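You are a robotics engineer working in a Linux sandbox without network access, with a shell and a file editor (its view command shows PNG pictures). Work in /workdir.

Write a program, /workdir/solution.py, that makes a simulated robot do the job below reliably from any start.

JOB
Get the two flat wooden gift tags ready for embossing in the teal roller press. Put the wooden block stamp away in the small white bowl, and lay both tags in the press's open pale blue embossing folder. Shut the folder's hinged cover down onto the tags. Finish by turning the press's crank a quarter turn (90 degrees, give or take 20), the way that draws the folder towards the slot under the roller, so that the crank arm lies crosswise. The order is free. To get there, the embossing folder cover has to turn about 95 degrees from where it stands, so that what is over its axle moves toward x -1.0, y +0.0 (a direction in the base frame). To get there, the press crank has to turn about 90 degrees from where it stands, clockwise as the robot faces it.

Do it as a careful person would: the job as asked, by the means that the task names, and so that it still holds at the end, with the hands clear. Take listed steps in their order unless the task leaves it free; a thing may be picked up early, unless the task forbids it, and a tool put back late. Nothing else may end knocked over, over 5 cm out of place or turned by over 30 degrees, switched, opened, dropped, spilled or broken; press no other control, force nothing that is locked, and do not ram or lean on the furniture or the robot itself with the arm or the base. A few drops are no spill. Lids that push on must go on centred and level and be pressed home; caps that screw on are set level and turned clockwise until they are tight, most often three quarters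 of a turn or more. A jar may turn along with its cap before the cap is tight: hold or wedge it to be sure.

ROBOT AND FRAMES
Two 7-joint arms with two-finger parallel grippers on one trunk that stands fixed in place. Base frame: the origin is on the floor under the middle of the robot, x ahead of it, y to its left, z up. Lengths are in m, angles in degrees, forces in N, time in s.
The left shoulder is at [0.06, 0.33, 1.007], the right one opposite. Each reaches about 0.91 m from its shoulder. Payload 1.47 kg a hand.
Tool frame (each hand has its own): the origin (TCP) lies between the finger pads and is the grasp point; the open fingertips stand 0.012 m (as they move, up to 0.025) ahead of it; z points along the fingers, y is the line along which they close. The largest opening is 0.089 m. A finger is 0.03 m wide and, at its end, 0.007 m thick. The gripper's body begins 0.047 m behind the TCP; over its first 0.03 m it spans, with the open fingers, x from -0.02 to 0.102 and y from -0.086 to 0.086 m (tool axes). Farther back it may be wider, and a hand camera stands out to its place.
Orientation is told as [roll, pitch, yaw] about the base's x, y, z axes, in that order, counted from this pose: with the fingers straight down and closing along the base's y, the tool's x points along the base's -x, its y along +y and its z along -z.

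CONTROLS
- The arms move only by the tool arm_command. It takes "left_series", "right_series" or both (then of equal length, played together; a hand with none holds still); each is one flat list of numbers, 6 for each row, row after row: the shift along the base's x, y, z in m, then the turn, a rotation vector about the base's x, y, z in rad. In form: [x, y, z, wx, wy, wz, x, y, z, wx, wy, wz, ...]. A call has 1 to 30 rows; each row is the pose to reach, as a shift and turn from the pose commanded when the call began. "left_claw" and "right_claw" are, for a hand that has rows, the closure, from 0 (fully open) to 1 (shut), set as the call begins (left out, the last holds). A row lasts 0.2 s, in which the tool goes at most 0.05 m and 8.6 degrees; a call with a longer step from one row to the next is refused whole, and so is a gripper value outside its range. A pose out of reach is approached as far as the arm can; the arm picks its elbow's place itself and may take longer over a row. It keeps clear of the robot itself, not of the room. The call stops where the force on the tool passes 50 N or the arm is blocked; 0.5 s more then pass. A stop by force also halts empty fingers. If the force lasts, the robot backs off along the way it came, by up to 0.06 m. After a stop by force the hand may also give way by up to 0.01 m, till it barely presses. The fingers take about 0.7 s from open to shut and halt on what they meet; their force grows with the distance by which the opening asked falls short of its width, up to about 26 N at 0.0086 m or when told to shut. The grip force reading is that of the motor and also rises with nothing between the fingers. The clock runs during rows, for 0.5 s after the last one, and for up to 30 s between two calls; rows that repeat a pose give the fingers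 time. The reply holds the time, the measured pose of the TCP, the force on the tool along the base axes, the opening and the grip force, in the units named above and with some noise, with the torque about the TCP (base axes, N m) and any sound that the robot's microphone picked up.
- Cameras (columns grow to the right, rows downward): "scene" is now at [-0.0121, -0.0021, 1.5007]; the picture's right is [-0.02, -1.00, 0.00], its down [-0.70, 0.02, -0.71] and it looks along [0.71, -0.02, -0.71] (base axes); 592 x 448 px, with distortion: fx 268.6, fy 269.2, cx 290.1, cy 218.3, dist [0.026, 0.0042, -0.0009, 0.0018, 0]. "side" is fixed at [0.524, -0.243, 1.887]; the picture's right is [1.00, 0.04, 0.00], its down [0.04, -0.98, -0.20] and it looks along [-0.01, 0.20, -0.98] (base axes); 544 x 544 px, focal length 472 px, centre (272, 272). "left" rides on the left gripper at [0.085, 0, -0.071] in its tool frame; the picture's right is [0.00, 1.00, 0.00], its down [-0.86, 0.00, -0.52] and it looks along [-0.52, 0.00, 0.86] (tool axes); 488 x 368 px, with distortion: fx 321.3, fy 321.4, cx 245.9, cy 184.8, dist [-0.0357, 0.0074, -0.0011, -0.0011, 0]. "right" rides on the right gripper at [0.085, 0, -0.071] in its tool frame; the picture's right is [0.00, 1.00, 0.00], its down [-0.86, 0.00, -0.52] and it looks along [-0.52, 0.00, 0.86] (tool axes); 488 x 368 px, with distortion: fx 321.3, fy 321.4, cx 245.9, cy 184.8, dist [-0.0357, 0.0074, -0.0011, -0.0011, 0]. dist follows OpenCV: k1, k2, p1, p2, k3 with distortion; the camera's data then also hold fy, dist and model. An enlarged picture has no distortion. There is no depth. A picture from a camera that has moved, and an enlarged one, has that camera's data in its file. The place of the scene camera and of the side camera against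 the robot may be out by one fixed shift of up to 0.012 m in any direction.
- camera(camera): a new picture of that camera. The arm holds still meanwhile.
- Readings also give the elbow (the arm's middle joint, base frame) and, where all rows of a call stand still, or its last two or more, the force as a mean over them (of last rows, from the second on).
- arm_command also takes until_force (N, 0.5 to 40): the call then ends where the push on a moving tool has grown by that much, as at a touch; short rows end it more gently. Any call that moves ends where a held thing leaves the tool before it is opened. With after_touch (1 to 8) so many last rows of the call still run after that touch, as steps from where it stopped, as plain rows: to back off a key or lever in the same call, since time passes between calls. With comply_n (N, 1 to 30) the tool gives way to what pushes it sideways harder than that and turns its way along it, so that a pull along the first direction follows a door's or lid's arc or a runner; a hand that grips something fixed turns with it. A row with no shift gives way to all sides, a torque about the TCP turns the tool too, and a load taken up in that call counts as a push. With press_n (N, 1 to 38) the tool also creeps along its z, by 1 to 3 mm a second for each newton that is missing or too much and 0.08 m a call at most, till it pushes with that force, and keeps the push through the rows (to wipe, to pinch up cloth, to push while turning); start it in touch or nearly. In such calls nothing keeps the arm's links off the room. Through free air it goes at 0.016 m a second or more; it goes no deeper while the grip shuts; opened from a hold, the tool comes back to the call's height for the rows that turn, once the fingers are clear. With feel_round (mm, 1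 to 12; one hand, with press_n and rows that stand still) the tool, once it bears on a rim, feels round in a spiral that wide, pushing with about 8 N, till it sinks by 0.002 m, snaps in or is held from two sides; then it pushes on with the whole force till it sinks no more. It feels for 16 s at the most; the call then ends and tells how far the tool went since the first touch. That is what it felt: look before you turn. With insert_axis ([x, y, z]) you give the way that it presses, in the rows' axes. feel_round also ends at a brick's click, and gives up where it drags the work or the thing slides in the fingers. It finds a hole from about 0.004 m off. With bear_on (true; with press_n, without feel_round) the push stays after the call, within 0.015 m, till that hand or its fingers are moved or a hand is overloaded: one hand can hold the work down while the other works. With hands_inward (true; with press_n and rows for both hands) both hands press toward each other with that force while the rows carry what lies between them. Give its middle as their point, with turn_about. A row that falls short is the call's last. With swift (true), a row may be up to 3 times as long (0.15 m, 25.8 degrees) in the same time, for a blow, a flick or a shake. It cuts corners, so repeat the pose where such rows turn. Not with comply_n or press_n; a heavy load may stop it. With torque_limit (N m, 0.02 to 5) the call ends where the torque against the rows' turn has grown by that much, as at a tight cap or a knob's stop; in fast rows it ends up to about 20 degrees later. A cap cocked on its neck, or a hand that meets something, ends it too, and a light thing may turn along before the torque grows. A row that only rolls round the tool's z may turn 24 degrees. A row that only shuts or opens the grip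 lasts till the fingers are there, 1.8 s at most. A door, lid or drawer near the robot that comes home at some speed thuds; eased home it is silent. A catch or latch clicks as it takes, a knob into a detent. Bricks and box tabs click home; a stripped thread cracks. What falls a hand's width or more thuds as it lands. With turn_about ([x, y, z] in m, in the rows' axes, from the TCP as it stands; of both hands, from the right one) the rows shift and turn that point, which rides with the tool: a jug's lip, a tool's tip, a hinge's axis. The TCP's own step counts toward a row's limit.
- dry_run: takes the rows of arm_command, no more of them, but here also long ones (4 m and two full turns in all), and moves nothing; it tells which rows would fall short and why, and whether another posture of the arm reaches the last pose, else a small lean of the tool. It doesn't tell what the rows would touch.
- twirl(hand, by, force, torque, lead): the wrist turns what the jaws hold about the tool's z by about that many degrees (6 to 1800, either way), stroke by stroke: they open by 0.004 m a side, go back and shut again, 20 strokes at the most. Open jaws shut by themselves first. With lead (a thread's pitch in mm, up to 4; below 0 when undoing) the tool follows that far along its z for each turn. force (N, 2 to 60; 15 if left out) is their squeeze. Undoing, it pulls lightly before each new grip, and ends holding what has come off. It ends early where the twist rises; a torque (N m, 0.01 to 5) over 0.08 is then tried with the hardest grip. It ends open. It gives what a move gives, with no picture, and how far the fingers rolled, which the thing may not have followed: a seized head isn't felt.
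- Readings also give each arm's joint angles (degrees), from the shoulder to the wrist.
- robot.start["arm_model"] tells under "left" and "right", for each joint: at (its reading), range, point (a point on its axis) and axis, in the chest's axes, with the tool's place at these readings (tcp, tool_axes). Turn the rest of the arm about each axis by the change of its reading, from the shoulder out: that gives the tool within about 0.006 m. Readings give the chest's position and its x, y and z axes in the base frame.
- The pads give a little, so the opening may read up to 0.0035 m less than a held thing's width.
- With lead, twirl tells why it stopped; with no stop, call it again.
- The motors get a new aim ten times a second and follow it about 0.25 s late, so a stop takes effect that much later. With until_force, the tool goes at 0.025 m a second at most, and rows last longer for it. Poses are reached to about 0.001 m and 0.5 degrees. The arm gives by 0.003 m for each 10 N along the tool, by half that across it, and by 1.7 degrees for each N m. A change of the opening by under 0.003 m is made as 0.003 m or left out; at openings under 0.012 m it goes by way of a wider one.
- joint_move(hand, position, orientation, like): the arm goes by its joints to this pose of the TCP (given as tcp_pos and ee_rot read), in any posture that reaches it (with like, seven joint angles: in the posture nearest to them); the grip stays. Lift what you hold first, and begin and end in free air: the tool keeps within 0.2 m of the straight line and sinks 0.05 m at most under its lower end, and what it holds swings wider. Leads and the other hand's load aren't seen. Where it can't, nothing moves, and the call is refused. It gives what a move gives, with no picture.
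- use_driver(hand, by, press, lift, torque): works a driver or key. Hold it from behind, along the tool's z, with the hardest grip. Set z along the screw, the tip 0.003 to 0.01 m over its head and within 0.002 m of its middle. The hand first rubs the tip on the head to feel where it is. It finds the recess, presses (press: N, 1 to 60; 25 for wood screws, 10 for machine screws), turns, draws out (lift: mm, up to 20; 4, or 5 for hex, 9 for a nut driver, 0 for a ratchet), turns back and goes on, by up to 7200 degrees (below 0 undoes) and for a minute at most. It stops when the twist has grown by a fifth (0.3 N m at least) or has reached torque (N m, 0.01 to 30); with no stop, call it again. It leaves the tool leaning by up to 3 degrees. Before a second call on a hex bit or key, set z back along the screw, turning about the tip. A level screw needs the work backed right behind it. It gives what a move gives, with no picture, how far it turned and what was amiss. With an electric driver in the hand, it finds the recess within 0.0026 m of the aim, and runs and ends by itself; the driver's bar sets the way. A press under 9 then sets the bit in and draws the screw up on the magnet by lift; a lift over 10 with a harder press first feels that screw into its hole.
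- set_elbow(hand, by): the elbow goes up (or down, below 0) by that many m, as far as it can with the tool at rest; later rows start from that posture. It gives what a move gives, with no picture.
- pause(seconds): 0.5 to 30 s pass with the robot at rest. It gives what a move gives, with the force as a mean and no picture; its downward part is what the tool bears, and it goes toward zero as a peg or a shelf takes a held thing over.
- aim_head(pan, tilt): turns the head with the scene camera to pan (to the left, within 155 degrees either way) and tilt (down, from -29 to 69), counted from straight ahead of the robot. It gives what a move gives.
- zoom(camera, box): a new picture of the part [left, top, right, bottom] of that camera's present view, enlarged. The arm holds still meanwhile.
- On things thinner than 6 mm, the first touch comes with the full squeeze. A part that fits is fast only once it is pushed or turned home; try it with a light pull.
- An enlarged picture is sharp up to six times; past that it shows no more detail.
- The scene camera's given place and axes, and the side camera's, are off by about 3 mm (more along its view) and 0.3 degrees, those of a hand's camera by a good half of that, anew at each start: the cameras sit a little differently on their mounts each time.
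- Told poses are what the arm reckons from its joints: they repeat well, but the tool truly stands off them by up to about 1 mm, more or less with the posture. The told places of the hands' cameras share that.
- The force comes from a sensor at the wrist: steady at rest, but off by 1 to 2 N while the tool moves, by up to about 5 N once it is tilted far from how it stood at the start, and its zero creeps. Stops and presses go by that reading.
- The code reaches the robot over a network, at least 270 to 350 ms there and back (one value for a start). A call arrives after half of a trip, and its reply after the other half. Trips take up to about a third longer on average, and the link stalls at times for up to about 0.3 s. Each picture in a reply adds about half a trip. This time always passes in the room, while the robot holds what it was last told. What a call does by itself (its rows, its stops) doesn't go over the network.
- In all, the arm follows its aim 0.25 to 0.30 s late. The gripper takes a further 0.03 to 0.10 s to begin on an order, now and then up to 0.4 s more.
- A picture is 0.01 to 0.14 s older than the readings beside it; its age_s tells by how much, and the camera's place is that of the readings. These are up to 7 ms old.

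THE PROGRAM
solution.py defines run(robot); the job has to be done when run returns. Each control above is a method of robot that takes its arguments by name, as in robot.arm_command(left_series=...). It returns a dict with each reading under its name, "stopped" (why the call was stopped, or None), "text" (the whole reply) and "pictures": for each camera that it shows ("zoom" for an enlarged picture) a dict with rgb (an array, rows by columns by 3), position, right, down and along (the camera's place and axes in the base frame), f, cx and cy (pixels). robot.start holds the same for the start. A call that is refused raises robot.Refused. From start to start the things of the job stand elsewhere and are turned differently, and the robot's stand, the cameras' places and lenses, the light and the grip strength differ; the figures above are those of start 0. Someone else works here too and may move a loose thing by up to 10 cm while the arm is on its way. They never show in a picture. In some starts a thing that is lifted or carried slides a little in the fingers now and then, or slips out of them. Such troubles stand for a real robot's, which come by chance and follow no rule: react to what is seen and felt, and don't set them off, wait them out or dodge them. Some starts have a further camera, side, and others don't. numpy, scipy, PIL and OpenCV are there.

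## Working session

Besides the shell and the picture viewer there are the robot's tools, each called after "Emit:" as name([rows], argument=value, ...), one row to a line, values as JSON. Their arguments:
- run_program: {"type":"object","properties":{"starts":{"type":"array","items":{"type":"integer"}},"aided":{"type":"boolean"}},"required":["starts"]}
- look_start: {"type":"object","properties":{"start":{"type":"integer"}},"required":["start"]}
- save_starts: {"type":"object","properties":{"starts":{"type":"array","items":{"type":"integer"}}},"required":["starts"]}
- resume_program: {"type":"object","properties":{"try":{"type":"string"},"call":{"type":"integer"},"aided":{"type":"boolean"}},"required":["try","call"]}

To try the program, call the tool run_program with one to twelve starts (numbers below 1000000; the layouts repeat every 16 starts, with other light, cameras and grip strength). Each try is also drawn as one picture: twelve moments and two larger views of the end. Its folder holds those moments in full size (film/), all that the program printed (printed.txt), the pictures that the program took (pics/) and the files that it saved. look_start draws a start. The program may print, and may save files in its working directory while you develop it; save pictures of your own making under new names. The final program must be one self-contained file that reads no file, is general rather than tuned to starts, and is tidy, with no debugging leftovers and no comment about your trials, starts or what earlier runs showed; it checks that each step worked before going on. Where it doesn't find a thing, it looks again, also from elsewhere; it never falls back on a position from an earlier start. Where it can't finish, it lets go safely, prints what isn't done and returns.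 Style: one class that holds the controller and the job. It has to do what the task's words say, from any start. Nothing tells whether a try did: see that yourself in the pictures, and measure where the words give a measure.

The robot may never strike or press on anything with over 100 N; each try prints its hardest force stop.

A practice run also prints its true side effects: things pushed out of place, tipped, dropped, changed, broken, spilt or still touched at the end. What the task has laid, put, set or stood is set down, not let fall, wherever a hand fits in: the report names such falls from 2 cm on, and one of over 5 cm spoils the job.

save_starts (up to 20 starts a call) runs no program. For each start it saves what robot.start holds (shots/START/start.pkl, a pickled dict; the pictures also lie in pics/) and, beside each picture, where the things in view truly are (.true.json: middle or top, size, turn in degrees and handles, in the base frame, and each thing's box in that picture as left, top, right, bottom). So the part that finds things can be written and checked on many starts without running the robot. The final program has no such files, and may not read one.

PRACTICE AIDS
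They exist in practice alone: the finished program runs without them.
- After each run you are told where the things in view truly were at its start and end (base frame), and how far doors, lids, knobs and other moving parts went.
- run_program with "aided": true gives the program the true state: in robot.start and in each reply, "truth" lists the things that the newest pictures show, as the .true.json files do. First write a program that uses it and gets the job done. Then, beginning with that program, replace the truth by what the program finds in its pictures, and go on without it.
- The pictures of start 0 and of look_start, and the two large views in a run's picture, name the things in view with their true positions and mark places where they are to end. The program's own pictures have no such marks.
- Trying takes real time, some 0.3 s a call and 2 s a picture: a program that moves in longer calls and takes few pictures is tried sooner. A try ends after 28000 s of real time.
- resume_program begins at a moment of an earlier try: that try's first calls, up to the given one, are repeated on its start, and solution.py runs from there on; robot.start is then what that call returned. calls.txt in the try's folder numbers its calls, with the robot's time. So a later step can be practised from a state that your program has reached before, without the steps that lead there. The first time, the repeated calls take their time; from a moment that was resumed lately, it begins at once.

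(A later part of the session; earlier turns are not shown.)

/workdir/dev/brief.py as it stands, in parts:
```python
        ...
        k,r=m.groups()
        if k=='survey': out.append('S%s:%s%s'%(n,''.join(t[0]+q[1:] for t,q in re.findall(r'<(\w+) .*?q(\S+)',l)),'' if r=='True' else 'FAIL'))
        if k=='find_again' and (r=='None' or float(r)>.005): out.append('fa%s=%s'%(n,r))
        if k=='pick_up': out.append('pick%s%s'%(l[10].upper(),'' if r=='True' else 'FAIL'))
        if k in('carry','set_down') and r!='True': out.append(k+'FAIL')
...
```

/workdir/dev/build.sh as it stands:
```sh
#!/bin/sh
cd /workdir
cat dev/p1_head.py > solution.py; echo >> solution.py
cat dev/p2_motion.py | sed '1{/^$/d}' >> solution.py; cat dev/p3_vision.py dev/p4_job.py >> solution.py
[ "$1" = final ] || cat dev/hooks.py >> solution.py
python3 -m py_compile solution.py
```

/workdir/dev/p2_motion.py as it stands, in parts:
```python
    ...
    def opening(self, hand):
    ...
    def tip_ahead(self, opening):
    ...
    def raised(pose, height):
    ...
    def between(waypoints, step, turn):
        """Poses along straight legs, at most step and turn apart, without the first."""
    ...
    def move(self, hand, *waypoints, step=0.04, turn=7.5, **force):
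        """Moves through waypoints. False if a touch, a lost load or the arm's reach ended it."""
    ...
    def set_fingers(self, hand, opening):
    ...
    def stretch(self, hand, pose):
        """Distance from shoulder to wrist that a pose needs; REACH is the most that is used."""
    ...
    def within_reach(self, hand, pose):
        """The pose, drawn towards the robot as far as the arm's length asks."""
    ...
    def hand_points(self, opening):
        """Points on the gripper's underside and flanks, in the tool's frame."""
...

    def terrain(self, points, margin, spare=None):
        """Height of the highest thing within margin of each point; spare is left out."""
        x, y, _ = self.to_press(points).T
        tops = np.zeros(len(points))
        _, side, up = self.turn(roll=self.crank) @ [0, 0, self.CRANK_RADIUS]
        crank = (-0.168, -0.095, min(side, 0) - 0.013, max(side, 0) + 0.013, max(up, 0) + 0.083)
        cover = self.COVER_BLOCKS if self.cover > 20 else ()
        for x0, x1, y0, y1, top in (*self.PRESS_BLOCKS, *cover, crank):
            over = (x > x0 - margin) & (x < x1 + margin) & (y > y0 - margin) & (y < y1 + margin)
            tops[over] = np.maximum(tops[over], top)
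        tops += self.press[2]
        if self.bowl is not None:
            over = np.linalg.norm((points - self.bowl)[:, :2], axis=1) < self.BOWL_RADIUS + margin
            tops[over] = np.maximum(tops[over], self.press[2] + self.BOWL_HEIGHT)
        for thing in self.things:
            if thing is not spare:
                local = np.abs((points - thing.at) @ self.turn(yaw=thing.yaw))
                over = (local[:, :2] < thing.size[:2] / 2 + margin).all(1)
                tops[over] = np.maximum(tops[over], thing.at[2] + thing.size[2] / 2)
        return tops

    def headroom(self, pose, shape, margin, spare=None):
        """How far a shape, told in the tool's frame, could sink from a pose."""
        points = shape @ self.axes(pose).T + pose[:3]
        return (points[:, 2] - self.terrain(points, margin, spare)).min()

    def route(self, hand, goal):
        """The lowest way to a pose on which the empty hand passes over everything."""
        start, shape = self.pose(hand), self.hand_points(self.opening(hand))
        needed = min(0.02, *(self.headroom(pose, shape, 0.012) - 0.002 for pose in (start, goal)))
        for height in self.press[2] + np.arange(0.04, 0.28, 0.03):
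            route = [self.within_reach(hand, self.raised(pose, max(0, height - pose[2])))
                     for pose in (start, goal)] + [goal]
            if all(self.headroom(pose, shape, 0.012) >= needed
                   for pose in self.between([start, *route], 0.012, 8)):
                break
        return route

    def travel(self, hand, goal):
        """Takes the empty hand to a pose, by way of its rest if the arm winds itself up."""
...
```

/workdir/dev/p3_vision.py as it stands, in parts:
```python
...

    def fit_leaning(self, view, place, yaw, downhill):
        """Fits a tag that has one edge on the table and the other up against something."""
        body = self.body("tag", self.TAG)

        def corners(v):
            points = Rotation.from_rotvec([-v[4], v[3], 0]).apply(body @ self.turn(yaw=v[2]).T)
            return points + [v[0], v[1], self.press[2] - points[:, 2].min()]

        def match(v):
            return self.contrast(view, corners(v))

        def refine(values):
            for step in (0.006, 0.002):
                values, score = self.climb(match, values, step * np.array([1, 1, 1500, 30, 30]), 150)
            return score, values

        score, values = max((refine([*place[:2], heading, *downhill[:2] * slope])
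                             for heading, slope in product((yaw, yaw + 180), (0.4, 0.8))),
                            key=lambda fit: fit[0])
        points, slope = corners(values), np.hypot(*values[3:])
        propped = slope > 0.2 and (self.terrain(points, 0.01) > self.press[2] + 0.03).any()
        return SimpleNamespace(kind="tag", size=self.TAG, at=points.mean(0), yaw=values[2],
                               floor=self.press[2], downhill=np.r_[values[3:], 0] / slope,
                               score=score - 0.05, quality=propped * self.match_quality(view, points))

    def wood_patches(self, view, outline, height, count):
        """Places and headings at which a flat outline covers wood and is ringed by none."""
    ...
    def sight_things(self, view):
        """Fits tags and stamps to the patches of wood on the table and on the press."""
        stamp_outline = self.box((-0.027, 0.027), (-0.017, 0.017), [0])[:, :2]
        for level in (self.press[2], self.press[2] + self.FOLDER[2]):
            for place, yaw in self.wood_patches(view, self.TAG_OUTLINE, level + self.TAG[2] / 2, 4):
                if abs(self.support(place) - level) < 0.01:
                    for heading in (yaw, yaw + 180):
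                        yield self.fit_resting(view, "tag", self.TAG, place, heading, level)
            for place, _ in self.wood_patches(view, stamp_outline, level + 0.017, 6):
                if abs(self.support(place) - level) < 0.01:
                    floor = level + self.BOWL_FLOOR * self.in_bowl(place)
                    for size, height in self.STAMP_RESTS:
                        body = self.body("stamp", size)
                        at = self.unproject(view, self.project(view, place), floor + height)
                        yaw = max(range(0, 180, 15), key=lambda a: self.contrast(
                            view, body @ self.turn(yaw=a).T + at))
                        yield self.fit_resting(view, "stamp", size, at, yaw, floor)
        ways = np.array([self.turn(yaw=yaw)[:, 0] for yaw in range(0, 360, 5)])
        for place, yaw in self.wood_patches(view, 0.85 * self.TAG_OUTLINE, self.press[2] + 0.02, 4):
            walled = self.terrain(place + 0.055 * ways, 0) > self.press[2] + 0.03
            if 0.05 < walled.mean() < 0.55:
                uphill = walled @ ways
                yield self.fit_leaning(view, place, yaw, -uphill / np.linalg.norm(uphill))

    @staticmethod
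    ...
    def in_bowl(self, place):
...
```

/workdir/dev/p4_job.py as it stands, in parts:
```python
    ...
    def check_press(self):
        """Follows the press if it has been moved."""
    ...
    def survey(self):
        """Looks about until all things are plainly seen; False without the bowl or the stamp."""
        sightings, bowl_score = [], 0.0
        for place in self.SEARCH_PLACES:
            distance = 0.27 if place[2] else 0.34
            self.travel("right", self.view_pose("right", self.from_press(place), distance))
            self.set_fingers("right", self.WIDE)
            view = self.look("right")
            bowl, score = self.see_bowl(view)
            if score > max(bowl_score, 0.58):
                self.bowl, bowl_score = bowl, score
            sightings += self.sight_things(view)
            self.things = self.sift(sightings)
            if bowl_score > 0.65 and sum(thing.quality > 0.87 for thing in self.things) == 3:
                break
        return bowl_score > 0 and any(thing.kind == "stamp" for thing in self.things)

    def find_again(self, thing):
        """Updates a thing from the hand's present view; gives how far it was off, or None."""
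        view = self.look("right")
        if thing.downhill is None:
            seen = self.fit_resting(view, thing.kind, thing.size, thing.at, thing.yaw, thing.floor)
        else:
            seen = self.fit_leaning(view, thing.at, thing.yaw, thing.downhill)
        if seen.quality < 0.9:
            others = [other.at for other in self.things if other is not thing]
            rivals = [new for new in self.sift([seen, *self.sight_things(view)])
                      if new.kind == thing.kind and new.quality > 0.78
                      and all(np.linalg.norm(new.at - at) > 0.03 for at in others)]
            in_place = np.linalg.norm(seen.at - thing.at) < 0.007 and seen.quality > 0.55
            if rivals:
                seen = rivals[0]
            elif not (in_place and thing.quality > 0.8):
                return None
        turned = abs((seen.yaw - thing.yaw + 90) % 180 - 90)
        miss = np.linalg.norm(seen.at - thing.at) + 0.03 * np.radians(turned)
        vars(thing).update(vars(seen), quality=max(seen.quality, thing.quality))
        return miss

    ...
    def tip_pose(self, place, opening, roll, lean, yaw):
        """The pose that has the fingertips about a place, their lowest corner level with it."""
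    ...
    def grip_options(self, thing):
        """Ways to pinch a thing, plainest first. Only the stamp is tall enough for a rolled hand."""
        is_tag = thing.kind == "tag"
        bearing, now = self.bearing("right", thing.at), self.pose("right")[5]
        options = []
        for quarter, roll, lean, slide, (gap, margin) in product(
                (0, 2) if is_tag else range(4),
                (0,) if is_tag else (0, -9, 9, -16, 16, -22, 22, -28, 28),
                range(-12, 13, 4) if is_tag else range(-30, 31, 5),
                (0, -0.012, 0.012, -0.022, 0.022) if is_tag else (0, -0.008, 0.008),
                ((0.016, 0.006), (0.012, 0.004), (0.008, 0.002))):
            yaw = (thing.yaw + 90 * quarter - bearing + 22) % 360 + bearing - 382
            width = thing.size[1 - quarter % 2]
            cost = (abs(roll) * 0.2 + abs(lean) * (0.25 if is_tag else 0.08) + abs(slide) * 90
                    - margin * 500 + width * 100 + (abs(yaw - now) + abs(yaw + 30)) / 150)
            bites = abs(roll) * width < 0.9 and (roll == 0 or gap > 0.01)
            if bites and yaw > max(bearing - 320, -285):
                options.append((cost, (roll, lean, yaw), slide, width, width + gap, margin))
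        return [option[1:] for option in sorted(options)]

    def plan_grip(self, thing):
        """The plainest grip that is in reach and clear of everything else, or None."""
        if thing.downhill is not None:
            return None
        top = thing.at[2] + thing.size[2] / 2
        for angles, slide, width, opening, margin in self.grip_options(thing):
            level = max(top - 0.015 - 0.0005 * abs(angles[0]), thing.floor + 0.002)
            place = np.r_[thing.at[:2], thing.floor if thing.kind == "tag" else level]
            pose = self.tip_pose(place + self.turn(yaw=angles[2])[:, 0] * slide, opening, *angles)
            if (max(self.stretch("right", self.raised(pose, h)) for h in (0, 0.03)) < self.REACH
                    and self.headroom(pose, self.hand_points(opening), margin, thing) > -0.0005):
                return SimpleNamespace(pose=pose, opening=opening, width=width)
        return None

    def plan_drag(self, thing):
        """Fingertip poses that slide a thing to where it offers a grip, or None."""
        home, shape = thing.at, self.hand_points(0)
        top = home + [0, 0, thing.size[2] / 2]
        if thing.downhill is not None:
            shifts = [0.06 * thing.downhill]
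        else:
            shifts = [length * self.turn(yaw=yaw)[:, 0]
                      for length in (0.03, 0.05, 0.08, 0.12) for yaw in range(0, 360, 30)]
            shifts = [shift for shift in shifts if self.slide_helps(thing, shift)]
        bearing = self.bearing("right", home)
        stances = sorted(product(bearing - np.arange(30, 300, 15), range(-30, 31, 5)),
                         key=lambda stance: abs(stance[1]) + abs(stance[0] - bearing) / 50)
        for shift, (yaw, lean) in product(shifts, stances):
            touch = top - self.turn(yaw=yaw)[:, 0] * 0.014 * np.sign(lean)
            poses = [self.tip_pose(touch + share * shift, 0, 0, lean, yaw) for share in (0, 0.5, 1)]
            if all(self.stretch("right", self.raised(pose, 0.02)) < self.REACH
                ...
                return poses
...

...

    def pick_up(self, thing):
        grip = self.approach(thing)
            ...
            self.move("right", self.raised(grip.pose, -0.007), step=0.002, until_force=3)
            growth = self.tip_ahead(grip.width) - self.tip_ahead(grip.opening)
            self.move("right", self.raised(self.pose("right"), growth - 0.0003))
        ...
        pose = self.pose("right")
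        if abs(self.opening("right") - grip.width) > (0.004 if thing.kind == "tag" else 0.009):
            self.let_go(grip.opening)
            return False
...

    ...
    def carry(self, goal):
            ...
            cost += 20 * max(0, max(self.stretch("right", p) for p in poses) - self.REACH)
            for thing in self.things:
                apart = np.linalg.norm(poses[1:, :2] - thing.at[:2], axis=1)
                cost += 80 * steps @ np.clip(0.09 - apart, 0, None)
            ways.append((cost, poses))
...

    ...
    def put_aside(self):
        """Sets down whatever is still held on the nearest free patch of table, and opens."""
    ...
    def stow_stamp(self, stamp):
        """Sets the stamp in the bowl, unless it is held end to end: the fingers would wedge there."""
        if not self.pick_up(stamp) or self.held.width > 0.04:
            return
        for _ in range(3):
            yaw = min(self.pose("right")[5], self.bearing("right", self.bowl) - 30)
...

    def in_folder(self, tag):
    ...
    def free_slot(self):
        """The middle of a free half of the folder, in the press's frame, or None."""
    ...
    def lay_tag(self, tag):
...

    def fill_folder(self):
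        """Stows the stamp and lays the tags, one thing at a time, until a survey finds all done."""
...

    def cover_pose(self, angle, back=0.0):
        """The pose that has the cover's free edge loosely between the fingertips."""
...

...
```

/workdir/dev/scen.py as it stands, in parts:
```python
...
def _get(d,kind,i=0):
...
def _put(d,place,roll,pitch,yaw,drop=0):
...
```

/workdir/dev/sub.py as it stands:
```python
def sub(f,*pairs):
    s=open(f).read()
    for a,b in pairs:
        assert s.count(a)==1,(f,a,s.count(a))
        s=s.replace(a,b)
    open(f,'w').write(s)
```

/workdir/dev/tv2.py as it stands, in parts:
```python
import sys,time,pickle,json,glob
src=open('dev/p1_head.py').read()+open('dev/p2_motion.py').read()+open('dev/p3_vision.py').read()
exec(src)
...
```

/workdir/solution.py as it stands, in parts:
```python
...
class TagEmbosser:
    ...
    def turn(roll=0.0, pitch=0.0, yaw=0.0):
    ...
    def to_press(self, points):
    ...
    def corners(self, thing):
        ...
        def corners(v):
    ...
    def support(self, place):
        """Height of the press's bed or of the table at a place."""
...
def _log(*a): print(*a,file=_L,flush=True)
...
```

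View /workdir/pics/v.png

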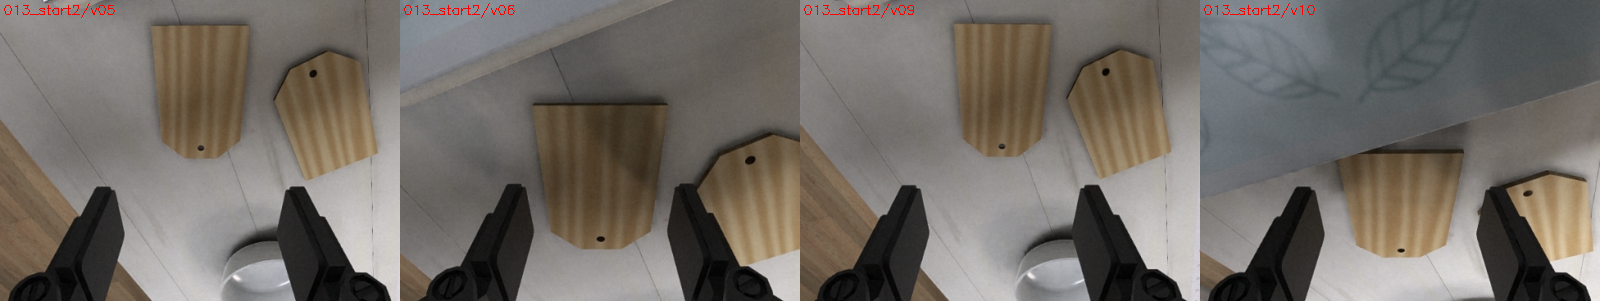

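```bash
cd /workdir; python3 - <<'E'
import sys; sys.path.insert(0,'dev')
from sub import sub
sub('dev/p2_motion.py',
('''        needed = min(0.02, *(self.headroom(pose, shape, 0.012) - 0.002 for pose in (start, goal)))
''','''        for margin in (0.012, 0.006, 0.002):
            needed = min(0.02, *(self.headroom(end, shape, margin) - 0.002 for end in (start, goal)))
            if needed > 0:
                break
'''),
('self.headroom(pose, shape, 0.012) >= needed','self.headroom(pose, shape, margin) >= needed'))
s=open('dev/p4_job.py').read()
a=s.index('    def plan_drag('); b=s.index('    def pick_up(')
s=s[:a]+'''    def plan_drag(self, tag):
        """First and last fingertip pose of a stroke that slides a tag into the open, or None."""
        if tag.downhill is None:
            top = tag.at + [0, 0, tag.size[2] / 2]
            shifts = [length * self.turn(yaw=yaw)[:, 0]
                      for length in (0.03, 0.05, 0.08, 0.12) for yaw in range(0, 360, 30)]
            strokes = ((top, top + 1.2 * shift) for shift in shifts if self.slide_helps(tag, shift))
        else:
            uphill = [0, 0, (tag.at[2] - tag.floor) / 0.035] - tag.downhill
            tops = [tag.at + length * uphill for length in (0.035, 0.027, 0.019, 0.011)]
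            strokes = ((top, np.r_[(top + 0.075 * tag.downhill)[:2], tag.floor]) for top in tops)
        bearing, shape = self.bearing("right", tag.at), self.hand_points(0)
        stances = sorted(product(bearing - np.arange(30, 300, 15), range(-30, 31, 5)),
                         key=lambda stance: abs(stance[1]) + abs(stance[0] - bearing) / 50)
        for stroke in strokes:
            for yaw, lean in stances:
                corner = self.turn(yaw=yaw)[:, 0] * 0.014 * np.sign(lean)
                poses = [self.tip_pose(place - corner, 0, 0, lean, yaw)
                         for place in np.linspace(*stroke, 3)]
                if all(self.stretch("right", self.raised(pose, 0.02)) < self.REACH
                       and self.headroom(pose, shape, 0.003, tag) > -0.001 for pose in poses):
                    return poses[0], poses[-1]
        return None

    def slide_helps(self, tag, shift):
        """Whether a shift is free, keeps a tag on its support and leads to a grip with room."""
        home = tag.at
        try:
            for share in (0.3, 0.65, 1.0):
                tag.at = home + share * shift
                if (self.terrain(self.corners(tag), 0, tag).max() > tag.floor + 0.002
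                        or self.support(tag.at + 0.5 * shift) < tag.floor - 0.01
                        or self.to_press(tag.at)[0] < min(-0.1, self.to_press(home)[0])):
                    return False
            grip = self.plan_grip(tag)
            return grip is not None and grip.opening > grip.width + 0.015
        finally:
            tag.at = home

    def drag(self, tag):
        """Slides a tag out of a tight spot, or off what it leans on, under the shut fingers."""
        for _ in range(3):
            stroke = self.plan_drag(tag)
            if stroke is None:
                return
            start, end = stroke
            self.travel("right", self.within_reach("right", self.raised(start, 0.08)))
            miss = self.find_again(tag)
            if miss is None:
                return
            if miss < 0.008:
                self.set_fingers("right", 0)
                self.travel("right", self.raised(start, 0.02))
                self.move("right", self.raised(start, -0.025), step=0.003, until_force=3)
                for pose in self.between([start, end], 0.02, 90):
                    pose[2] = self.pose("right")[2]
                    self.move("right", pose, step=0.0012, press_n=6)
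                self.move("right", self.raised(self.pose("right"), 0.025), step=0.01)
                return

    def approach(self, thing):
        """Closes in on a thing, looking at every stage; gives the grip, or None if there is none."""
        near, arrived = False, False
        for _ in range(7):
            grip = self.plan_grip(thing)
            if grip is None:
                break
            off = np.abs(self.pose("right") - grip.pose)
            if (not near or off[:2].max() > 0.012 or off[3:].max() > 8
                    or abs(grip.opening - self.opening("right")) > 0.002):
                self.travel("right", self.within_reach("right", self.raised(grip.pose, 0.08)))
                self.set_fingers("right", grip.opening)
            if arrived:
                return grip
            if near:
                self.travel("right", self.raised(grip.pose, 0.012 + thing.size[2]))
            miss = self.find_again(thing)
            if miss is None:
                break
            arrived, near = near and miss < 0.004, miss < 0.015
        return None

'''+s[b:]
open('dev/p4_job.py','w').write(s)
sub('dev/p4_job.py',
('''self.tip_ahead(grip.width) - self.tip_ahead(grip.opening)''','''self.tip_ahead(grip.width) - self.tip_ahead(self.opening("right"))'''))
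E
cat > dev/scen1.py <<'E'
def SCEN(d):
    px,py=round(d.press[0],2),round(d.press[1],2)
    if (px,py)==(.61,.15):
        _get(d,'tag',0); _put(d,[-.01,-.217,.046],0,0,-90)
    if (px,py)==(.66,.1):
        _get(d,'tag',0); _put(d,[-.02,-.215,.046],0,0,-35)
    if (px,py)==(.61,.1):
        _get(d,'tag',0); _put(d,[-.02,-.209,.046],0,0,0)
E
dev/build.sh; cat dev/scen.py dev/scen1.py >> solution.py
```

```text
(no output)
```

Emit:
run_program(starts=[12,4,10], aided=true)

```text
start 12: the program ran to its end; ended at 311 s after 156 calls; force stops 0; side effects: none; picture: runs/014_start12/film.png
truly, at the start (base frame, m): wood block stamp middle [0.598, 0.035, 0.819], turned -90.0 degrees; bead dish middle [0.64, -0.376, 0.776], turned 120.0 degrees; plywood gift tag middle [0.643, -0.155, 0.761], turned -140.0 degrees; embossing folder top [0.608, 0.035, 0.806], turned -90.0 degrees; plywood gift tag middle [0.483, -0.207, 0.761], turned 95.0 degrees; embossing folder cover middle [0.68, 0.035, 0.876], turned to 95.0 degrees (shut 0.0, open 99.0); press crank middle [0.484, 0.15, 0.863], turned to 0.0 degrees (shut 0.0, open 360.0)
truly, at the end (base frame, m): wood block stamp middle [0.641, -0.378, 0.777], turned -91.0 degrees; bead dish middle [0.64, -0.376, 0.776], turned 120.0 degrees; plywood gift tag middle [0.602, 0.002, 0.808], turned 0.0 degrees; embossing folder top [0.608, 0.049, 0.806], turned -90.0 degrees; plywood gift tag middle [0.602, 0.072, 0.807], turned -180.0 degrees; embossing folder cover middle [0.607, 0.049, 0.813], turned to 3.6 degrees (shut 0.0, open 99.0); press crank middle [0.484, 0.118, 0.832], turned to 88.5 degrees (shut 0.0, open 360.0); press roller middle [0.61, 0.15, 0.831], turned to 40.5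 degrees (shut 0.0, open 360.0); embossing press middle [0.61, 0.15, 0.819], turned -90.0 degrees; press bed middle [0.61, 0.049, 0.8], slid to 0.0141 (shut 0.0, open 0.23); punch lever middle [0.791, 0.37, 0.808], turned to -9.0 degrees (shut -9.0, open 2.0); silicone mat middle [0.817, -0.434, 0.761], its own corners [[0.724, -0.384, 0.761], [0.767, -0.527, 0.761], [0.91, -0.483, 0.761], [0.866, -0.34, 0.761]], 100% lying open; crinkled foil piece middle [0.833, -0.386, 0.762], its own corners [[0.773, -0.331, 0.76], [0.8, -0.443, 0.764], [0.894, -0.439, 0.764], [0.866, -0.315, 0.761]], 100% lying open; white backing paper middle [0.845, -0.392, 0.763], its own corners [[0.784, -0.33, 0.761], [0.83, -0.422, 0.778], [0.905, -0.457, 0.767], [0.872, -0.31, 0.761]], 95% lying open; printed backing paper middle [0.815, -0.498, 0.764], its own corners [[0.768, -0.489, 0.77], [0.769, -0.558, 0.761], [0.863, -0.556, 0.76], [0.862, -0.488, 0.77]], 77% lying open; grid paper sheet middle [0.85, -0.398, 0.76], its own corners [[0.71, -0.182, 0.76], [0.71, -0.614, 0.76], [0.99, -0.614, 0.76], [0.99, -0.182, 0.76]], 100% lying open
truly, parts that move: embossing folder cover turns from 0 (shut) to 99 (open) degrees: 95 at the start, 3.6 to 95.2 on the way, 3.6 at the end; press crank turns from 0 (shut) to 360 (open) degrees: 0 at the start, 0 to 88.5 on the way, 88.5 at the end; press roller turns from 0 (shut) to 360 (open) degrees: 0 at the start, 0 to 40.5 on the way, 40.5 at the end; press bed slides from 0 (shut) to 230 (open) mm: 0 at the start, 0 to 14.1 on the way, 14.1 at the end; punch plunger slides from 0 (shut) to 16 (open) mm: -0 at the start, -0 to -0 on the way, -0 at the end; punch lever turns from -9 (shut) to 2 (open) degrees: -9 at the start, -9 to -9 on the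 way, -9 at the end
Done: stamp in the bowl, tags under the cover, crank crosswise.
clock 310.2 pics 43 calls 156

start 4: the program ran to its end; ended at 296 s after 150 calls; force stops 0; side effects: none; picture: runs/014_start4/film.png
truly, at the start (base frame, m): wood block stamp middle [0.648, -0.015, 0.819], turned -90.0 degrees; bead dish middle [0.591, -0.384, 0.776], turned 151.0 degrees; plywood gift tag middle [0.701, -0.188, 0.761], turned -98.0 degrees; embossing folder top [0.658, -0.015, 0.806], turned -90.0 degrees; plywood gift tag middle [0.538, -0.181, 0.761], turned -163.0 degrees; embossing folder cover middle [0.73, -0.015, 0.876], turned to 95.0 degrees (shut 0.0, open 99.0); press crank middle [0.534, 0.1, 0.863], turned to 0.0 degrees (shut 0.0, open 360.0)
truly, at the end (base frame, m): wood block stamp middle [0.59, -0.386, 0.777], turned -90.0 degrees; bead dish middle [0.591, -0.384, 0.776], turned 151.0 degrees; plywood gift tag middle [0.654, 0.022, 0.808], turned 0.0 degrees; embossing folder top [0.658, -0.001, 0.806], turned -90.0 degrees; plywood gift tag middle [0.654, -0.05, 0.807], turned -180.0 degrees; embossing folder cover middle [0.657, -0.001, 0.813], turned to 3.8 degrees (shut 0.0, open 99.0); press crank middle [0.534, 0.068, 0.831], turned to 90.1 degrees (shut 0.0, open 360.0); press roller middle [0.66, 0.1, 0.831], turned to 41.2 degrees (shut 0.0, open 360.0); embossing press middle [0.66, 0.1, 0.819], turned -90.0 degrees; press bed middle [0.66, -0.001, 0.8], slid to 0.0144 (shut 0.0, open 0.23); punch lever middle [0.841, 0.32, 0.808], turned to -9.0 degrees (shut -9.0, open 2.0); circle punch middle [0.841, 0.32, 0.784], turned -90.0 degrees
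truly, parts that move: embossing folder cover turns from 0 (shut) to 99 (open) degrees: 95 at the start, 3.8 to 95.1 on the way, 3.8 at the end; press crank turns from 0 (shut) to 360 (open) degrees: 0 at the start, 0 to 90.1 on the way, 90.1 at the end; press roller turns from 0 (shut) to 360 (open) degrees: 0 at the start, 0 to 41.2 on the way, 41.2 at the end; press bed slides from 0 (shut) to 230 (open) mm: 0 at the start, 0 to 14.4 on the way, 14.4 at the end; punch plunger slides from 0 (shut) to 16 (open) mm: -0 at the start, -0 to -0 on the way, -0 at the end; punch lever turns from -9 (shut) to 2 (open) degrees: -9 at the start, -9 to -9 on the way, -9 at the end
Done: stamp in the bowl, tags under the cover, crank crosswise.
clock 295.7 pics 40 calls 150

start 10: the program ran to its end; ended at 624 s after 300 calls; force stops 0; side effects: none; picture: runs/014_start10/film.png
truly, at the start (base frame, m): wood block stamp middle [0.598, -0.015, 0.819], turned -90.0 degrees; bead dish middle [0.643, -0.498, 0.776], turned -157.0 degrees; plywood gift tag middle [0.525, -0.228, 0.761], turned 57.0 degrees; embossing folder top [0.608, -0.015, 0.806], turned -90.0 degrees; plywood gift tag middle [0.56, -0.333, 0.761], turned 176.0 degrees; embossing folder cover middle [0.68, -0.015, 0.876], turned to 95.0 degrees (shut 0.0, open 99.0); press crank middle [0.484, 0.1, 0.863], turned to 0.0 degrees (shut 0.0, open 360.0); press roller middle [0.61, 0.1, 0.831], turned to 0.0 degrees (shut 0.0, open 360.0); embossing press middle [0.61, 0.1, 0.819], turned -90.0 degrees; press bed middle [0.61, -0.015, 0.8], slid to 0.0 (shut 0.0, open 0.23)
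truly, at the end (base frame, m): wood block stamp middle [0.598, -0.13, 0.791], turned -53.0 degrees; bead dish middle [0.643, -0.498, 0.776], turned -157.0 degrees; plywood gift tag middle [0.588, -0.14, 0.761], turned 179.0 degrees; embossing folder top [0.608, -0.015, 0.806], turned -90.0 degrees; plywood gift tag middle [0.56, -0.333, 0.761], turned 176.0 degrees; embossing folder cover middle [0.68, -0.015, 0.876], turned to 95.1 degrees (shut 0.0, open 99.0); press crank middle [0.484, 0.1, 0.863], turned to 0.0 degrees (shut 0.0, open 360.0); press roller middle [0.61, 0.1, 0.831], turned to 0.0 degrees (shut 0.0, open 360.0); embossing press middle [0.61, 0.1, 0.819], turned -90.0 degrees; press bed middle [0.61, -0.015, 0.8], slid to 0.0 (shut 0.0, open 0.23); red and green acetate leaf middle [0.78, -0.617, 0.761], its own corners [[0.755, -0.593, 0.761], [0.756, -0.642, 0.761], [0.807, -0.636, 0.761], [0.811, -0.598, 0.761]], 100% lying open; printed backing paper middle [0.815, -0.548, 0.764], its own corners [[0.768, -0.539, 0.77], [0.769, -0.608, 0.761], [0.863, -0.606, 0.76], [0.862, -0.538, 0.77]], 77% lying open; silicone mat middle [0.817, -0.484, 0.761], its own corners [[0.724, -0.434, 0.761], [0.767, -0.577, 0.761], [0.91, -0.533, 0.761], [0.866, -0.39, 0.761]], 100% lying open; amber acetate leaf middle [0.795, -0.662, 0.761], its own corners [[0.771, -0.637, 0.761], [0.77, -0.687, 0.76], [0.816, -0.683, 0.76], [0.82, -0.638, 0.761]], 100% lying open; crinkled foil piece middle [0.833, -0.436, 0.762], its own corners [[0.773, -0.381, 0.76], [0.8, -0.493, 0.764], [0.894, -0.489, 0.764], [0.866, -0.365, 0.761]], 100% lying open; white backing paper middle [0.845, -0.442, 0.763], its own corners [[0.784, -0.38, 0.761], [0.829, -0.472, 0.778], [0.905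, -0.507, 0.767], [0.872, -0.36, 0.761]], 95% lying open
truly, parts that move: embossing folder cover turns from 0 (shut) to 99 (open) degrees: 95 at the start, 95 to 95.1 on the way, 95.1 at the end; press crank turns from 0 (shut) to 360 (open) degrees: 0 at the start, 0 to 0 on the way, 0 at the end; press roller turns from 0 (shut) to 360 (open) degrees: 0 at the start, 0 to 0 on the way, 0 at the end; press bed slides from 0 (shut) to 230 (open) mm: 0 at the start, 0 to 0 on the way, 0 at the end; punch plunger slides from 0 (shut) to 16 (open) mm: -0 at the start, -0 to -0 on the way, -0 at the end; punch lever turns from -9 (shut) to 2 (open) degrees: -9 at the start, -9 to -9 on the way, -9 at the end
Stopped, as the stamp and the tags could not all be found and placed. Not done: put the stamp in the bowl and the tags in the folder; shut the cover; turn the crank
clock 623.5 pics 145 calls 300
```

```bash
cd /workdir; python3 dev/brief.py runs/014* | cut -c1-900; for s in 12 4 10; do grep -o 'wood\[[^]]*\] y[^ ]* t[0-9]*' runs/014_start$s/log.txt | uniq | tr '\n' ';'; echo; grep -o 'plyw\[[^]]*\] y[^ ]* t[0-9]*' runs/014_start$s/log.txt | awk '!s[$0]++' | tr '\n' ';'; echo; done; grep -B1 -A12 '^pick_up \[<stamp' runs/014_start10/log.txt | head -24| sed 's/bead\[[^]]*\] y[^ ]* t0//; s/J \[[^]]*\]//' | cut -c1-220
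```

```text
014_start10 rest S5:s.00t.00t.00 pickT rest S13:s.00t.00t.00 pickS SLIP@#50 carryFAIL S25:t.00t.82FAIL S35:t.00t.83FAIL S45:t.00t.83FAIL S55:t.00t.82FAIL S65:t.00t.82FAIL S75:t.00t.82FAIL S85:t.00t.83FAIL S95:t.00t.83FAIL S105:t.00t.82FAIL S115:t.00t.83FAIL S125:t.00t.83FAIL S135:t.00t.83FAIL S145:t.00t.83FAIL
014_start12 rest S4:s.00t.99t.00 pickT rest S11:s.00t.00t.00 pickS S18:t.00s.00t.00 pickT S25:t.00s.00t.00 drag pickTFAIL S30:t.00s.00t.00 pickT S37:t.00t.00s.00 co91.0 rest co3.00 cr-1.0 cr83.0
014_start4 rest S4:s.00t.00t.00 pickT rest S11:s.00t.00t.99 pickS S17:t.00t.99s.00 pickT S23:t.00t.99s.00 fa24=0.0123 drag pickTFAIL S28:t.00t.00s.00 pickT S34:t.00t.00s.00 co94.0 rest co4.00 cr-1.0 cr85.0
wood[0.598, 0.035, 0.819] y-90.0 t0;wood[0.639, -0.406, 0.834] y-91.0 t0;wood[0.641, -0.378, 0.777] y-91.0 t0;
plyw[0.643, -0.155, 0.761] y-140.0 t0;plyw[0.483, -0.207, 0.761] y95.0 t0;plyw[0.6, -0.085, 0.786] y-90.0 t33;plyw[0.602, 0.058, 0.827] y180.0 t0;plyw[0.602, 0.058, 0.807] y-180.0 t0;plyw[0.525, -0.136, 0.761] y-84.0 t0;plyw[0.602, -0.012, 0.824] y0.0 t1;plyw[0.602, -0.012, 0.807] y0.0 t0;plyw[0.602, -0.012, 0.808] y0.0 t0;plyw[0.602, 0.002, 0.808] y0.0 t0;plyw[0.602, 0.072, 0.807] y-180.0 t0;
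wood[0.648, -0.015, 0.819] y-90.0 t0;wood[0.591, -0.415, 0.834] y-90.0 t0;wood[0.59, -0.386, 0.777] y-90.0 t0;
plyw[0.701, -0.188, 0.761] y-98.0 t0;plyw[0.538, -0.181, 0.761] y-163.0 t0;plyw[0.626, -0.136, 0.761] y-2.0 t0;plyw[0.653, 0.007, 0.858] y0.0 t8;plyw[0.654, 0.007, 0.807] y0.0 t0;plyw[0.636, -0.211, 0.761] y-2.0 t0;plyw[0.652, -0.064, 0.824] y-180.0 t0;plyw[0.654, -0.064, 0.807] y-180.0 t0;plyw[0.654, 0.007, 0.808] y0.0 t0;plyw[0.654, 0.022, 0.808] y0.0 t0;plyw[0.654, -0.05, 0.807] y-180.0 t0;
wood[0.598, -0.015, 0.819] y-90.0 t0;wood[0.598, -0.13, 0.791] y-53.0 t50;
plyw[0.525, -0.228, 0.761] y57.0 t0;plyw[0.56, -0.333, 0.761] y176.0 t0;plyw[0.589, -0.11, 0.786] y180.0 t67;plyw[0.588, -0.14, 0.761] y179.0 t0;
    #48 89.0 r n3 [0.5983, -0.0141, 0.8389] [0.1, 0.1, -90.2] F [0.0, -0.2, -0.1] op 0.032  
pick_up [<stamp [ 0.5981 -0.0138  0.8207] y90 q1.00 h0.019>] -> True held=<held c[0.0003 0.     0.0182] w0.0320> cpu0.1
    #49 90.8 r n4 [0.5982, -0.0141, 0.8607] [0.1, 0.1, -90.2] F [-0.2, 0.2, -0.9] op 0.032  
    #50 93.1 r n22 [0.6053, -0.1553, 0.8566] [0.1, 0.1, -90.2] F [-0.2, 0.0, -0.4] op 0.0  STOP stopped in row 8 (right hand): the held thing left the tool; the commanded pose is now the measured one
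carry [[0.6452, -0.5293, 0.8259, 0.0, 0.1, -90.2]] -> False cpu0.2
    #51 95.1 r n3 [0.6053, -0.1553, 0.8566] [0.1, 0.1, -90.2] F [-0.1, -0.2, -0.5] op 0.0449  
    #52 97.0 r n4 [0.6054, -0.1556, 0.8864] [0.1, 0.1, -90.2] F [0.0, 0.2, -0.6] op 0.0449  
put_aside [] -> None cpu0.0
  #53 pic 16 left wood[0.598, -0.13, 0.791] y-53.0 t50  plyw[0.588, -0.14, 0.761] y179.0 t0 plyw[0.56, -0.333, 0.761] y176.0 t0 cover=95.1 crank=0.0
check_press [] -> None cpu0.0
    #54 100.8 r n12 [0.5817, -0.0238, 0.9807] [0.1, 0.0, -15.8] F [-0.1, -0.1, -0.4] op 0.0449  
    #55 102.7 r n3 [0.5817, -0.0238, 0.9808] [0.2, 0.0, -15.9] F [-0.1, -0.1, -0.4] op 0.0889  
  #56 pic 17 right wood[0.598, -0.13, 0.791] y-53.0 t50  plyw[0.588, -0.14, 0.761] y179.0 t0 plyw[0.56, -0.333, 0.761] y176.0 t0 cover=95.1 crank=0.0
    #57 106.5 r n8 [0.565, -0.2491, 1.0043] [-0.4, 14.8, -34.6] F [0.0, 0.9, -0.5] op 0.0889  
```

```bash
cd /workdir; python3 dev/mont.py 3 488 runs/014_start10/v17.pkl runs/014_start10/v18.pkl runs/014_start10/v20.pkl
```

```text
(no output)
```

View /workdir/pics/v.png

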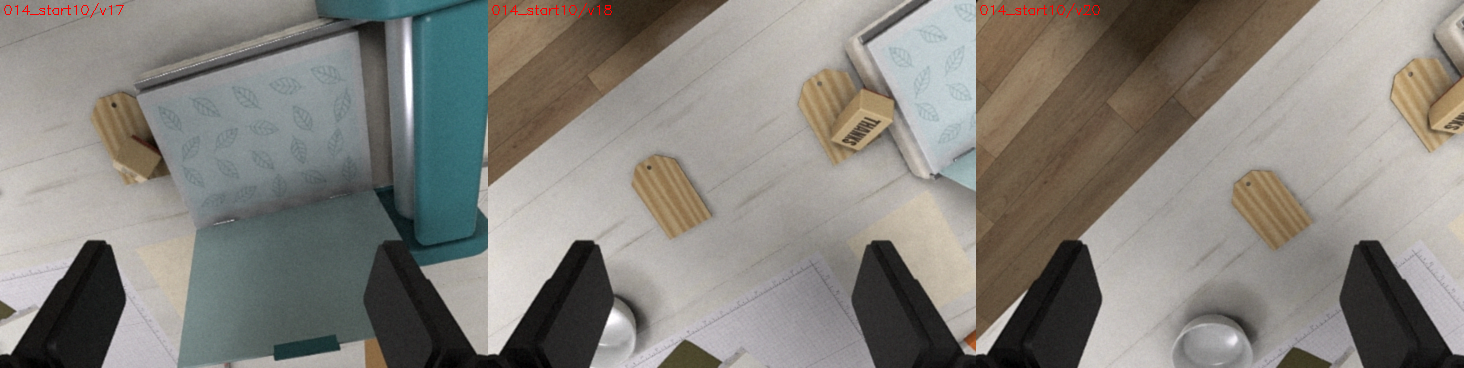

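```bash
cd /workdir; python3 - <<'E'
import sys; sys.path.insert(0,'dev')
from sub import sub
sub('dev/p3_vision.py',
('''    def fit_leaning(self, view, place, yaw, downhill):
        """Fits a tag that has one edge on the table and the other up against something."""
        body = self.body("tag", self.TAG)
''','''    def fit_leaning(self, view, kind, size, place, yaw, downhill):
        """Fits a thing that has one edge on the table and another up against something."""
        body = self.body(kind, size)
'''),
('''        return SimpleNamespace(kind="tag", size=self.TAG, at=points.mean(0), yaw=values[2],
''','''        return SimpleNamespace(kind=kind, size=np.array(size), at=points.mean(0), yaw=values[2],
'''),
('''        for place, yaw in self.wood_patches(view, 0.85 * self.TAG_OUTLINE, self.press[2] + 0.02, 4):
            walled = self.terrain(place + 0.055 * ways, 0) > self.press[2] + 0.03
            if 0.05 < walled.mean() < 0.55:
                uphill = walled @ ways
                yield self.fit_leaning(view, place, yaw, -uphill / np.linalg.norm(uphill))
''','''        for kind, size, outline in (("tag", self.TAG, 0.85 * self.TAG_OUTLINE),
                                    ("stamp", self.STAMP_RESTS[0][0], stamp_outline)):
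            for place, yaw in self.wood_patches(view, outline, self.press[2] + 0.022, 4):
                walled = self.walls(place + 0.055 * ways, 0) > self.press[2] + 0.03
                if 0.05 < walled.mean() < 0.55 or self.in_bowl(place):
                    uphill = walled @ ways + 1e-3 * ways[0]
                    yield self.fit_leaning(view, kind, size, place, yaw,
                                           -uphill / np.linalg.norm(uphill))
'''),
('(self.terrain(points, 0.01) > self.press[2] + 0.03)','(self.walls(points, 0.01) > self.press[2] + 0.03)'))
sub('dev/p2_motion.py',
('''    def terrain(self, points, margin, spare=None):
        """Height of the highest thing within margin of each point; spare is left out."""
''','''    def walls(self, points, margin):
        """Height of the table, the press or the bowl, the highest within margin of each point."""
'''),
('''        for thing in self.things:
            if thing is not spare:
''','''        return tops

    def terrain(self, points, margin, spare=None):
        """Like walls, with the loose things too; spare is left out."""
        tops = self.walls(points, margin)
        for thing in self.things:
            if thing is not spare:
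'''),
('''                tops[over] = np.maximum(tops[over], thing.at[2] + thing.size[2] / 2)
''','''                tops[over] = np.maximum(tops[over], 2 * thing.at[2] - thing.floor)
'''))
sub('dev/p4_job.py',
('''            seen = self.fit_leaning(view, thing.at, thing.yaw, thing.downhill)
''','''            seen = self.fit_leaning(view, thing.kind, thing.size, thing.at, thing.yaw, thing.downhill)
'''),
('''        turned = abs((seen.yaw - thing.yaw + 90) % 180 - 90)
        miss = np.linalg.norm(seen.at - thing.at) + 0.03 * np.radians(turned)
''','''        turned = np.radians(abs((seen.yaw - thing.yaw + 90) % 180 - 90))
        shift = np.linalg.norm(seen.at - thing.at)
        miss = shift + 0.03 * turned if seen.downhill is None else shift / 2
'''),
('''        is_tag = thing.kind == "tag"
        bearing, now = self.bearing("right", thing.at), self.pose("right")[5]
        options = []
        for quarter, roll, lean, slide, (gap, margin) in product(
                (0, 2) if is_tag else range(4),
''','''        is_tag = thing.kind == "tag"
        bearing, now = self.bearing("right", thing.at), self.pose("right")[5]
        if thing.downhill is None:
            sides = [(thing.yaw + 90 * quarter, thing.size[1 - quarter % 2])
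                     for quarter in range(0, 4, 1 + is_tag)]
        else:
            sides = [] if is_tag else [(heading, 0.058) for heading in range(0, 360, 30)]
        options = []
        for (heading, width), roll, lean, slide, (gap, margin) in product(
                sides,
'''),
('''            yaw = (thing.yaw + 90 * quarter - bearing + 22) % 360 + bearing - 382
            width = thing.size[1 - quarter % 2]
''','''            yaw = (heading - bearing + 22) % 360 + bearing - 382
'''),
('''        if thing.downhill is not None:
            return None
        top = thing.at[2] + thing.size[2] / 2
''','''        top = thing.at[2] + thing.size[2] / 2
'''),
('''        if abs(self.opening("right") - grip.width) > (0.004 if thing.kind == "tag" else 0.009):
''','''        if self.opening("right") < (grip.width - 0.004 if thing.kind == "tag" else 0.015):
'''),
('''        """Sets the stamp in the bowl, unless it is held end to end: the fingers would wedge there."""
        if not self.pick_up(stamp) or self.held.width > 0.04:
            return
''','''        """Sets the stamp in the bowl, but not if held askew or end to end: that would wedge."""
        if not self.pick_up(stamp) or self.held.width > 0.04 or stamp.downhill is not None:
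            return
'''),
('''        """Looks about until all things are plainly seen; False without the bowl or the stamp."""
''','''        """Looks at place after place until the bowl, the stamp and both tags are plainly seen."""
'''),
('''                break
        return bowl_score > 0 and any(thing.kind == "stamp" for thing in self.things)
''','''                return
'''))
s=open('dev/p4_job.py').read()
a=s.index('    def fill_folder('); b=s.index('    def cover_pose(')
s=s[:a]+'''    def misplaced(self):
        """The things that have yet to be moved, a tag that takes up both slots among them."""
        things = [thing for thing in self.things
                  if not (self.in_folder(thing) if thing.kind == "tag" else self.in_bowl(thing.at))]
        on_press = [thing for thing in self.things if thing.floor > self.press[2] + 0.02]
        if self.free_slot() is None and any(thing.kind == "tag" for thing in things):
            return on_press
        return things

    def fill_folder(self):
        """Stows the stamp and lays the tags, one thing at a time, until a survey finds all done."""
        tried = []

        def rank(thing):
            setbacks = sum(np.linalg.norm(thing.at - place) < 0.015 for place in tried)
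            return (setbacks // 2, thing.quality < 0.8, thing.kind == "tag",
                    self.plan_grip(thing) is None, -self.to_press(thing.at)[1])

        for _ in range(16):
            self.check_press()
            self.survey()
            pending = self.misplaced()
            if not pending and len(self.things) == 3:
                return
            if pending and self.bowl is not None:
                thing = min(pending, key=rank)
                tried.append(thing.at.copy())
                if thing.kind == "stamp":
                    self.stow_stamp(thing)
                else:
                    self.lay_tag(thing)
                self.put_aside()
        raise RuntimeError("the stamp and the tags could not all be found and placed")

'''+s[b:]
open('dev/p4_job.py','w').write(s)
sub('dev/brief.py',("'' if r=='True' else 'FAIL'))\n        if k=='find_again'","''))\n        if k=='find_again'"))
E
dev/build.sh; python3 dev/t_sight.py runs/014_start10/v1[789].pkl runs/014_start10/v2[012].pkl runs/013_start12/v2[123].pkl | cut -c1-200 | awk '/^runs/{n=0} n++<5';  python3 dev/tv2.py | cut -c1-150 | grep -c .; python3 dev/tv2.py | tr '|' '\n' | grep -v 'q1.00\|q0.9\|^[0-9]\| n[0-9]'
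```

```text
runs/014_start10/v17.pkl [('wood', [0.598, -0.13, 0.791], -53.0, 50), ('plyw', [0.588, -0.14, 0.761], 179.0, 0), ('plyw', [0.56, -0.333, 0.761], 176.0, 0)]
   tag [ 0.589 -0.146  0.759] 174 q0.56 s0.48 None
   stamp [ 0.596 -0.131  0.785] 0 q0.62 s0.40 None
   tag [ 0.566 -0.137  0.779] 171 q0.56 s0.42 [ 0.472 -0.882  0.   ]
   tag [ 0.589 -0.149  0.759] 179 q0.50 s0.45 None
runs/014_start10/v18.pkl [('wood', [0.598, -0.13, 0.791], -53.0, 50), ('plyw', [0.588, -0.14, 0.761], 179.0, 0), ('plyw', [0.56, -0.333, 0.761], 176.0, 0)]
   tag [ 0.561 -0.335  0.759] 176 q1.00 s0.81 None
   tag [ 0.561 -0.335  0.759] 176 q1.00 s0.81 None
   tag [ 0.59  -0.14   0.759] 179 q0.82 s0.61 None
   tag [ 0.562 -0.335  0.759] 357 q0.72 s0.58 None
runs/014_start10/v19.pkl [('wood', [0.598, -0.13, 0.791], -53.0, 50), ('plyw', [0.588, -0.14, 0.761], 179.0, 0), ('plyw', [0.56, -0.333, 0.761], 176.0, 0)]
   tag [ 0.561 -0.334  0.759] 176 q1.00 s0.80 None
   tag [ 0.561 -0.334  0.759] 176 q1.00 s0.80 None
   tag [ 0.562 -0.334  0.759] 357 q0.72 s0.55 None
   stamp [ 0.587 -0.338  0.775] 86 q0.68 s0.54 None
runs/014_start10/v20.pkl [('wood', [0.598, -0.13, 0.791], -53.0, 50), ('plyw', [0.588, -0.14, 0.761], 179.0, 0), ('plyw', [0.56, -0.333, 0.761], 176.0, 0)]
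   tag [ 0.562 -0.335  0.759] 176 q1.00 s0.80 None
   tag [ 0.562 -0.335  0.759] 176 q1.00 s0.80 None
   tag [ 0.562 -0.335  0.759] 176 q1.00 s0.80 None
   tag [ 0.59  -0.14   0.759] 180 q0.86 s0.54 None
runs/014_start10/v21.pkl [('wood', [0.598, -0.13, 0.791], -53.0, 50), ('plyw', [0.588, -0.14, 0.761], 179.0, 0), ('plyw', [0.56, -0.333, 0.761], 176.0, 0)]
   tag [ 0.56  -0.335  0.759] 176 q1.00 s0.81 None
   tag [ 0.56  -0.335  0.759] 176 q1.00 s0.81 None
   tag [ 0.56  -0.335  0.759] 176 q1.00 s0.81 None
   tag [ 0.561 -0.335  0.759] 356 q0.71 s0.57 None
runs/014_start10/v22.pkl [('wood', [0.598, -0.13, 0.791], -53.0, 50), ('plyw', [0.588, -0.14, 0.761], 179.0, 0), ('plyw', [0.56, -0.333, 0.761], 176.0, 0)]
   tag [ 0.411 -0.557  0.759] 271 q0.40 s0.23 None
   stamp [ 0.426 -0.542  0.775] 90 q0.35 s0.28 None
   stamp [ 0.429 -0.541  0.774] 90 q0.35 s0.27 None
   stamp [ 0.428 -0.727  0.774] 92 q0.35 s0.25 None
runs/013_start12/v21.pkl [('wood', [0.638, -0.372, 0.779], -88.0, 5), ('plyw', [0.6, -0.087, 0.785], -90.0, 32), ('plyw', [0.483, -0.207, 0.761], 95.0, 0)]
   tag [ 0.595 -0.084  0.789] 165 q0.86 s0.60 [ 0.943 -0.332  0.   ]
   stamp [ 0.593 -0.09   0.776] 83 q0.65 s0.49 [ 0.649 -0.761  0.   ]
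   stamp [ 0.593 -0.09   0.775] 78 q0.58 s0.47 None
   stamp [ 0.611 -0.087  0.781] 83 q0.58 s0.39 [ 0.677 -0.736  0.   ]
runs/013_start12/v22.pkl [('wood', [0.638, -0.372, 0.779], -88.0, 5), ('plyw', [0.6, -0.087, 0.785], -90.0, 32), ('plyw', [0.483, -0.207, 0.761], 95.0, 0)]
   tag [ 0.483 -0.208  0.76 ] 95 q1.00 s0.78 None
   tag [ 0.599 -0.097  0.779] 270 q1.00 s0.67 [-0.09  -0.996  0.   ]
   stamp [ 0.638 -0.374  0.779] 95 q0.80 s0.47 None
   tag [ 0.483 -0.208  0.76 ] 275 q0.69 s0.55 None
runs/013_start12/v23.pkl [('wood', [0.638, -0.372, 0.779], -88.0, 5), ('plyw', [0.6, -0.087, 0.785], -90.0, 32), ('plyw', [0.483, -0.207, 0.761], 95.0, 0)]
   stamp [ 0.638 -0.372  0.779] 93 q1.00 s0.70 None
   stamp [ 0.637 -0.373  0.783] 94 q1.00 s0.69 [-0.931  0.365  0.   ]
   stamp [ 0.634 -0.38   0.789] 93 q0.75 s0.51 None
   stamp [ 0.638 -0.372  0.778] 79 q0.71 s0.39 None
32
s0.019 [ -86.6 -355.4] -7 q0.70 s0.43
t [-0.4 -1.7] -1 q0.75 s0.47
t [-0.3 -0.3] 0 q0.73 s0.37
t [-2.1 -4. ] -0 q0.77 s0.41
t [6.4 8. ] 0 q0.71 s0.50
t [1.4 1.9] 1 q0.78 s0.43
```

```bash
cd /workdir; python3 - <<'E'
import sys; sys.path.insert(0,'dev')
from sub import sub
sub('dev/p4_job.py',
('''            if near:
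                self.travel("right", self.raised(grip.pose, 0.012 + thing.size[2]))
''','''            low = self.raised(grip.pose, 0.012 + thing.size[2])
            if near and not self.move("right", low, step=0.005, until_force=6):
                break
'''))
E
cat > dev/scen1.py <<'E'
def _stamp(d):
    for _ in range(4):
        d.survey()
        t=[t for t in d.things if t.kind=='stamp']
        if t and d.pick_up(t[0]) and d.held.width<.04 and t[0].downhill is None: return True
        d.put_aside()
def SCEN(d):
    px,py=round(d.press[0],2),round(d.press[1],2)
    if (px,py)==(.61,.15):
        P=[([-.03,-.212,.046],0,0,-90,.02),([-.02,-.207,.046],0,0,-50,.02),([-.04,-.218,.046],0,0,-120,.02)]
    if (px,py)==(.61,.2):
        P=[([-.05,-.23,.0],0,72,-90,.05),([-.05,-.26,.0],0,72,-90,.06),([-.05,-.26,.0],0,65,-90,.09)]
    for p in P:
        if not _stamp(d): return
        _put(d,*p); _log('=== dropped')
E
dev/build.sh; cat dev/scen.py dev/scen1.py >> solution.py
```

```text
(no output)
```

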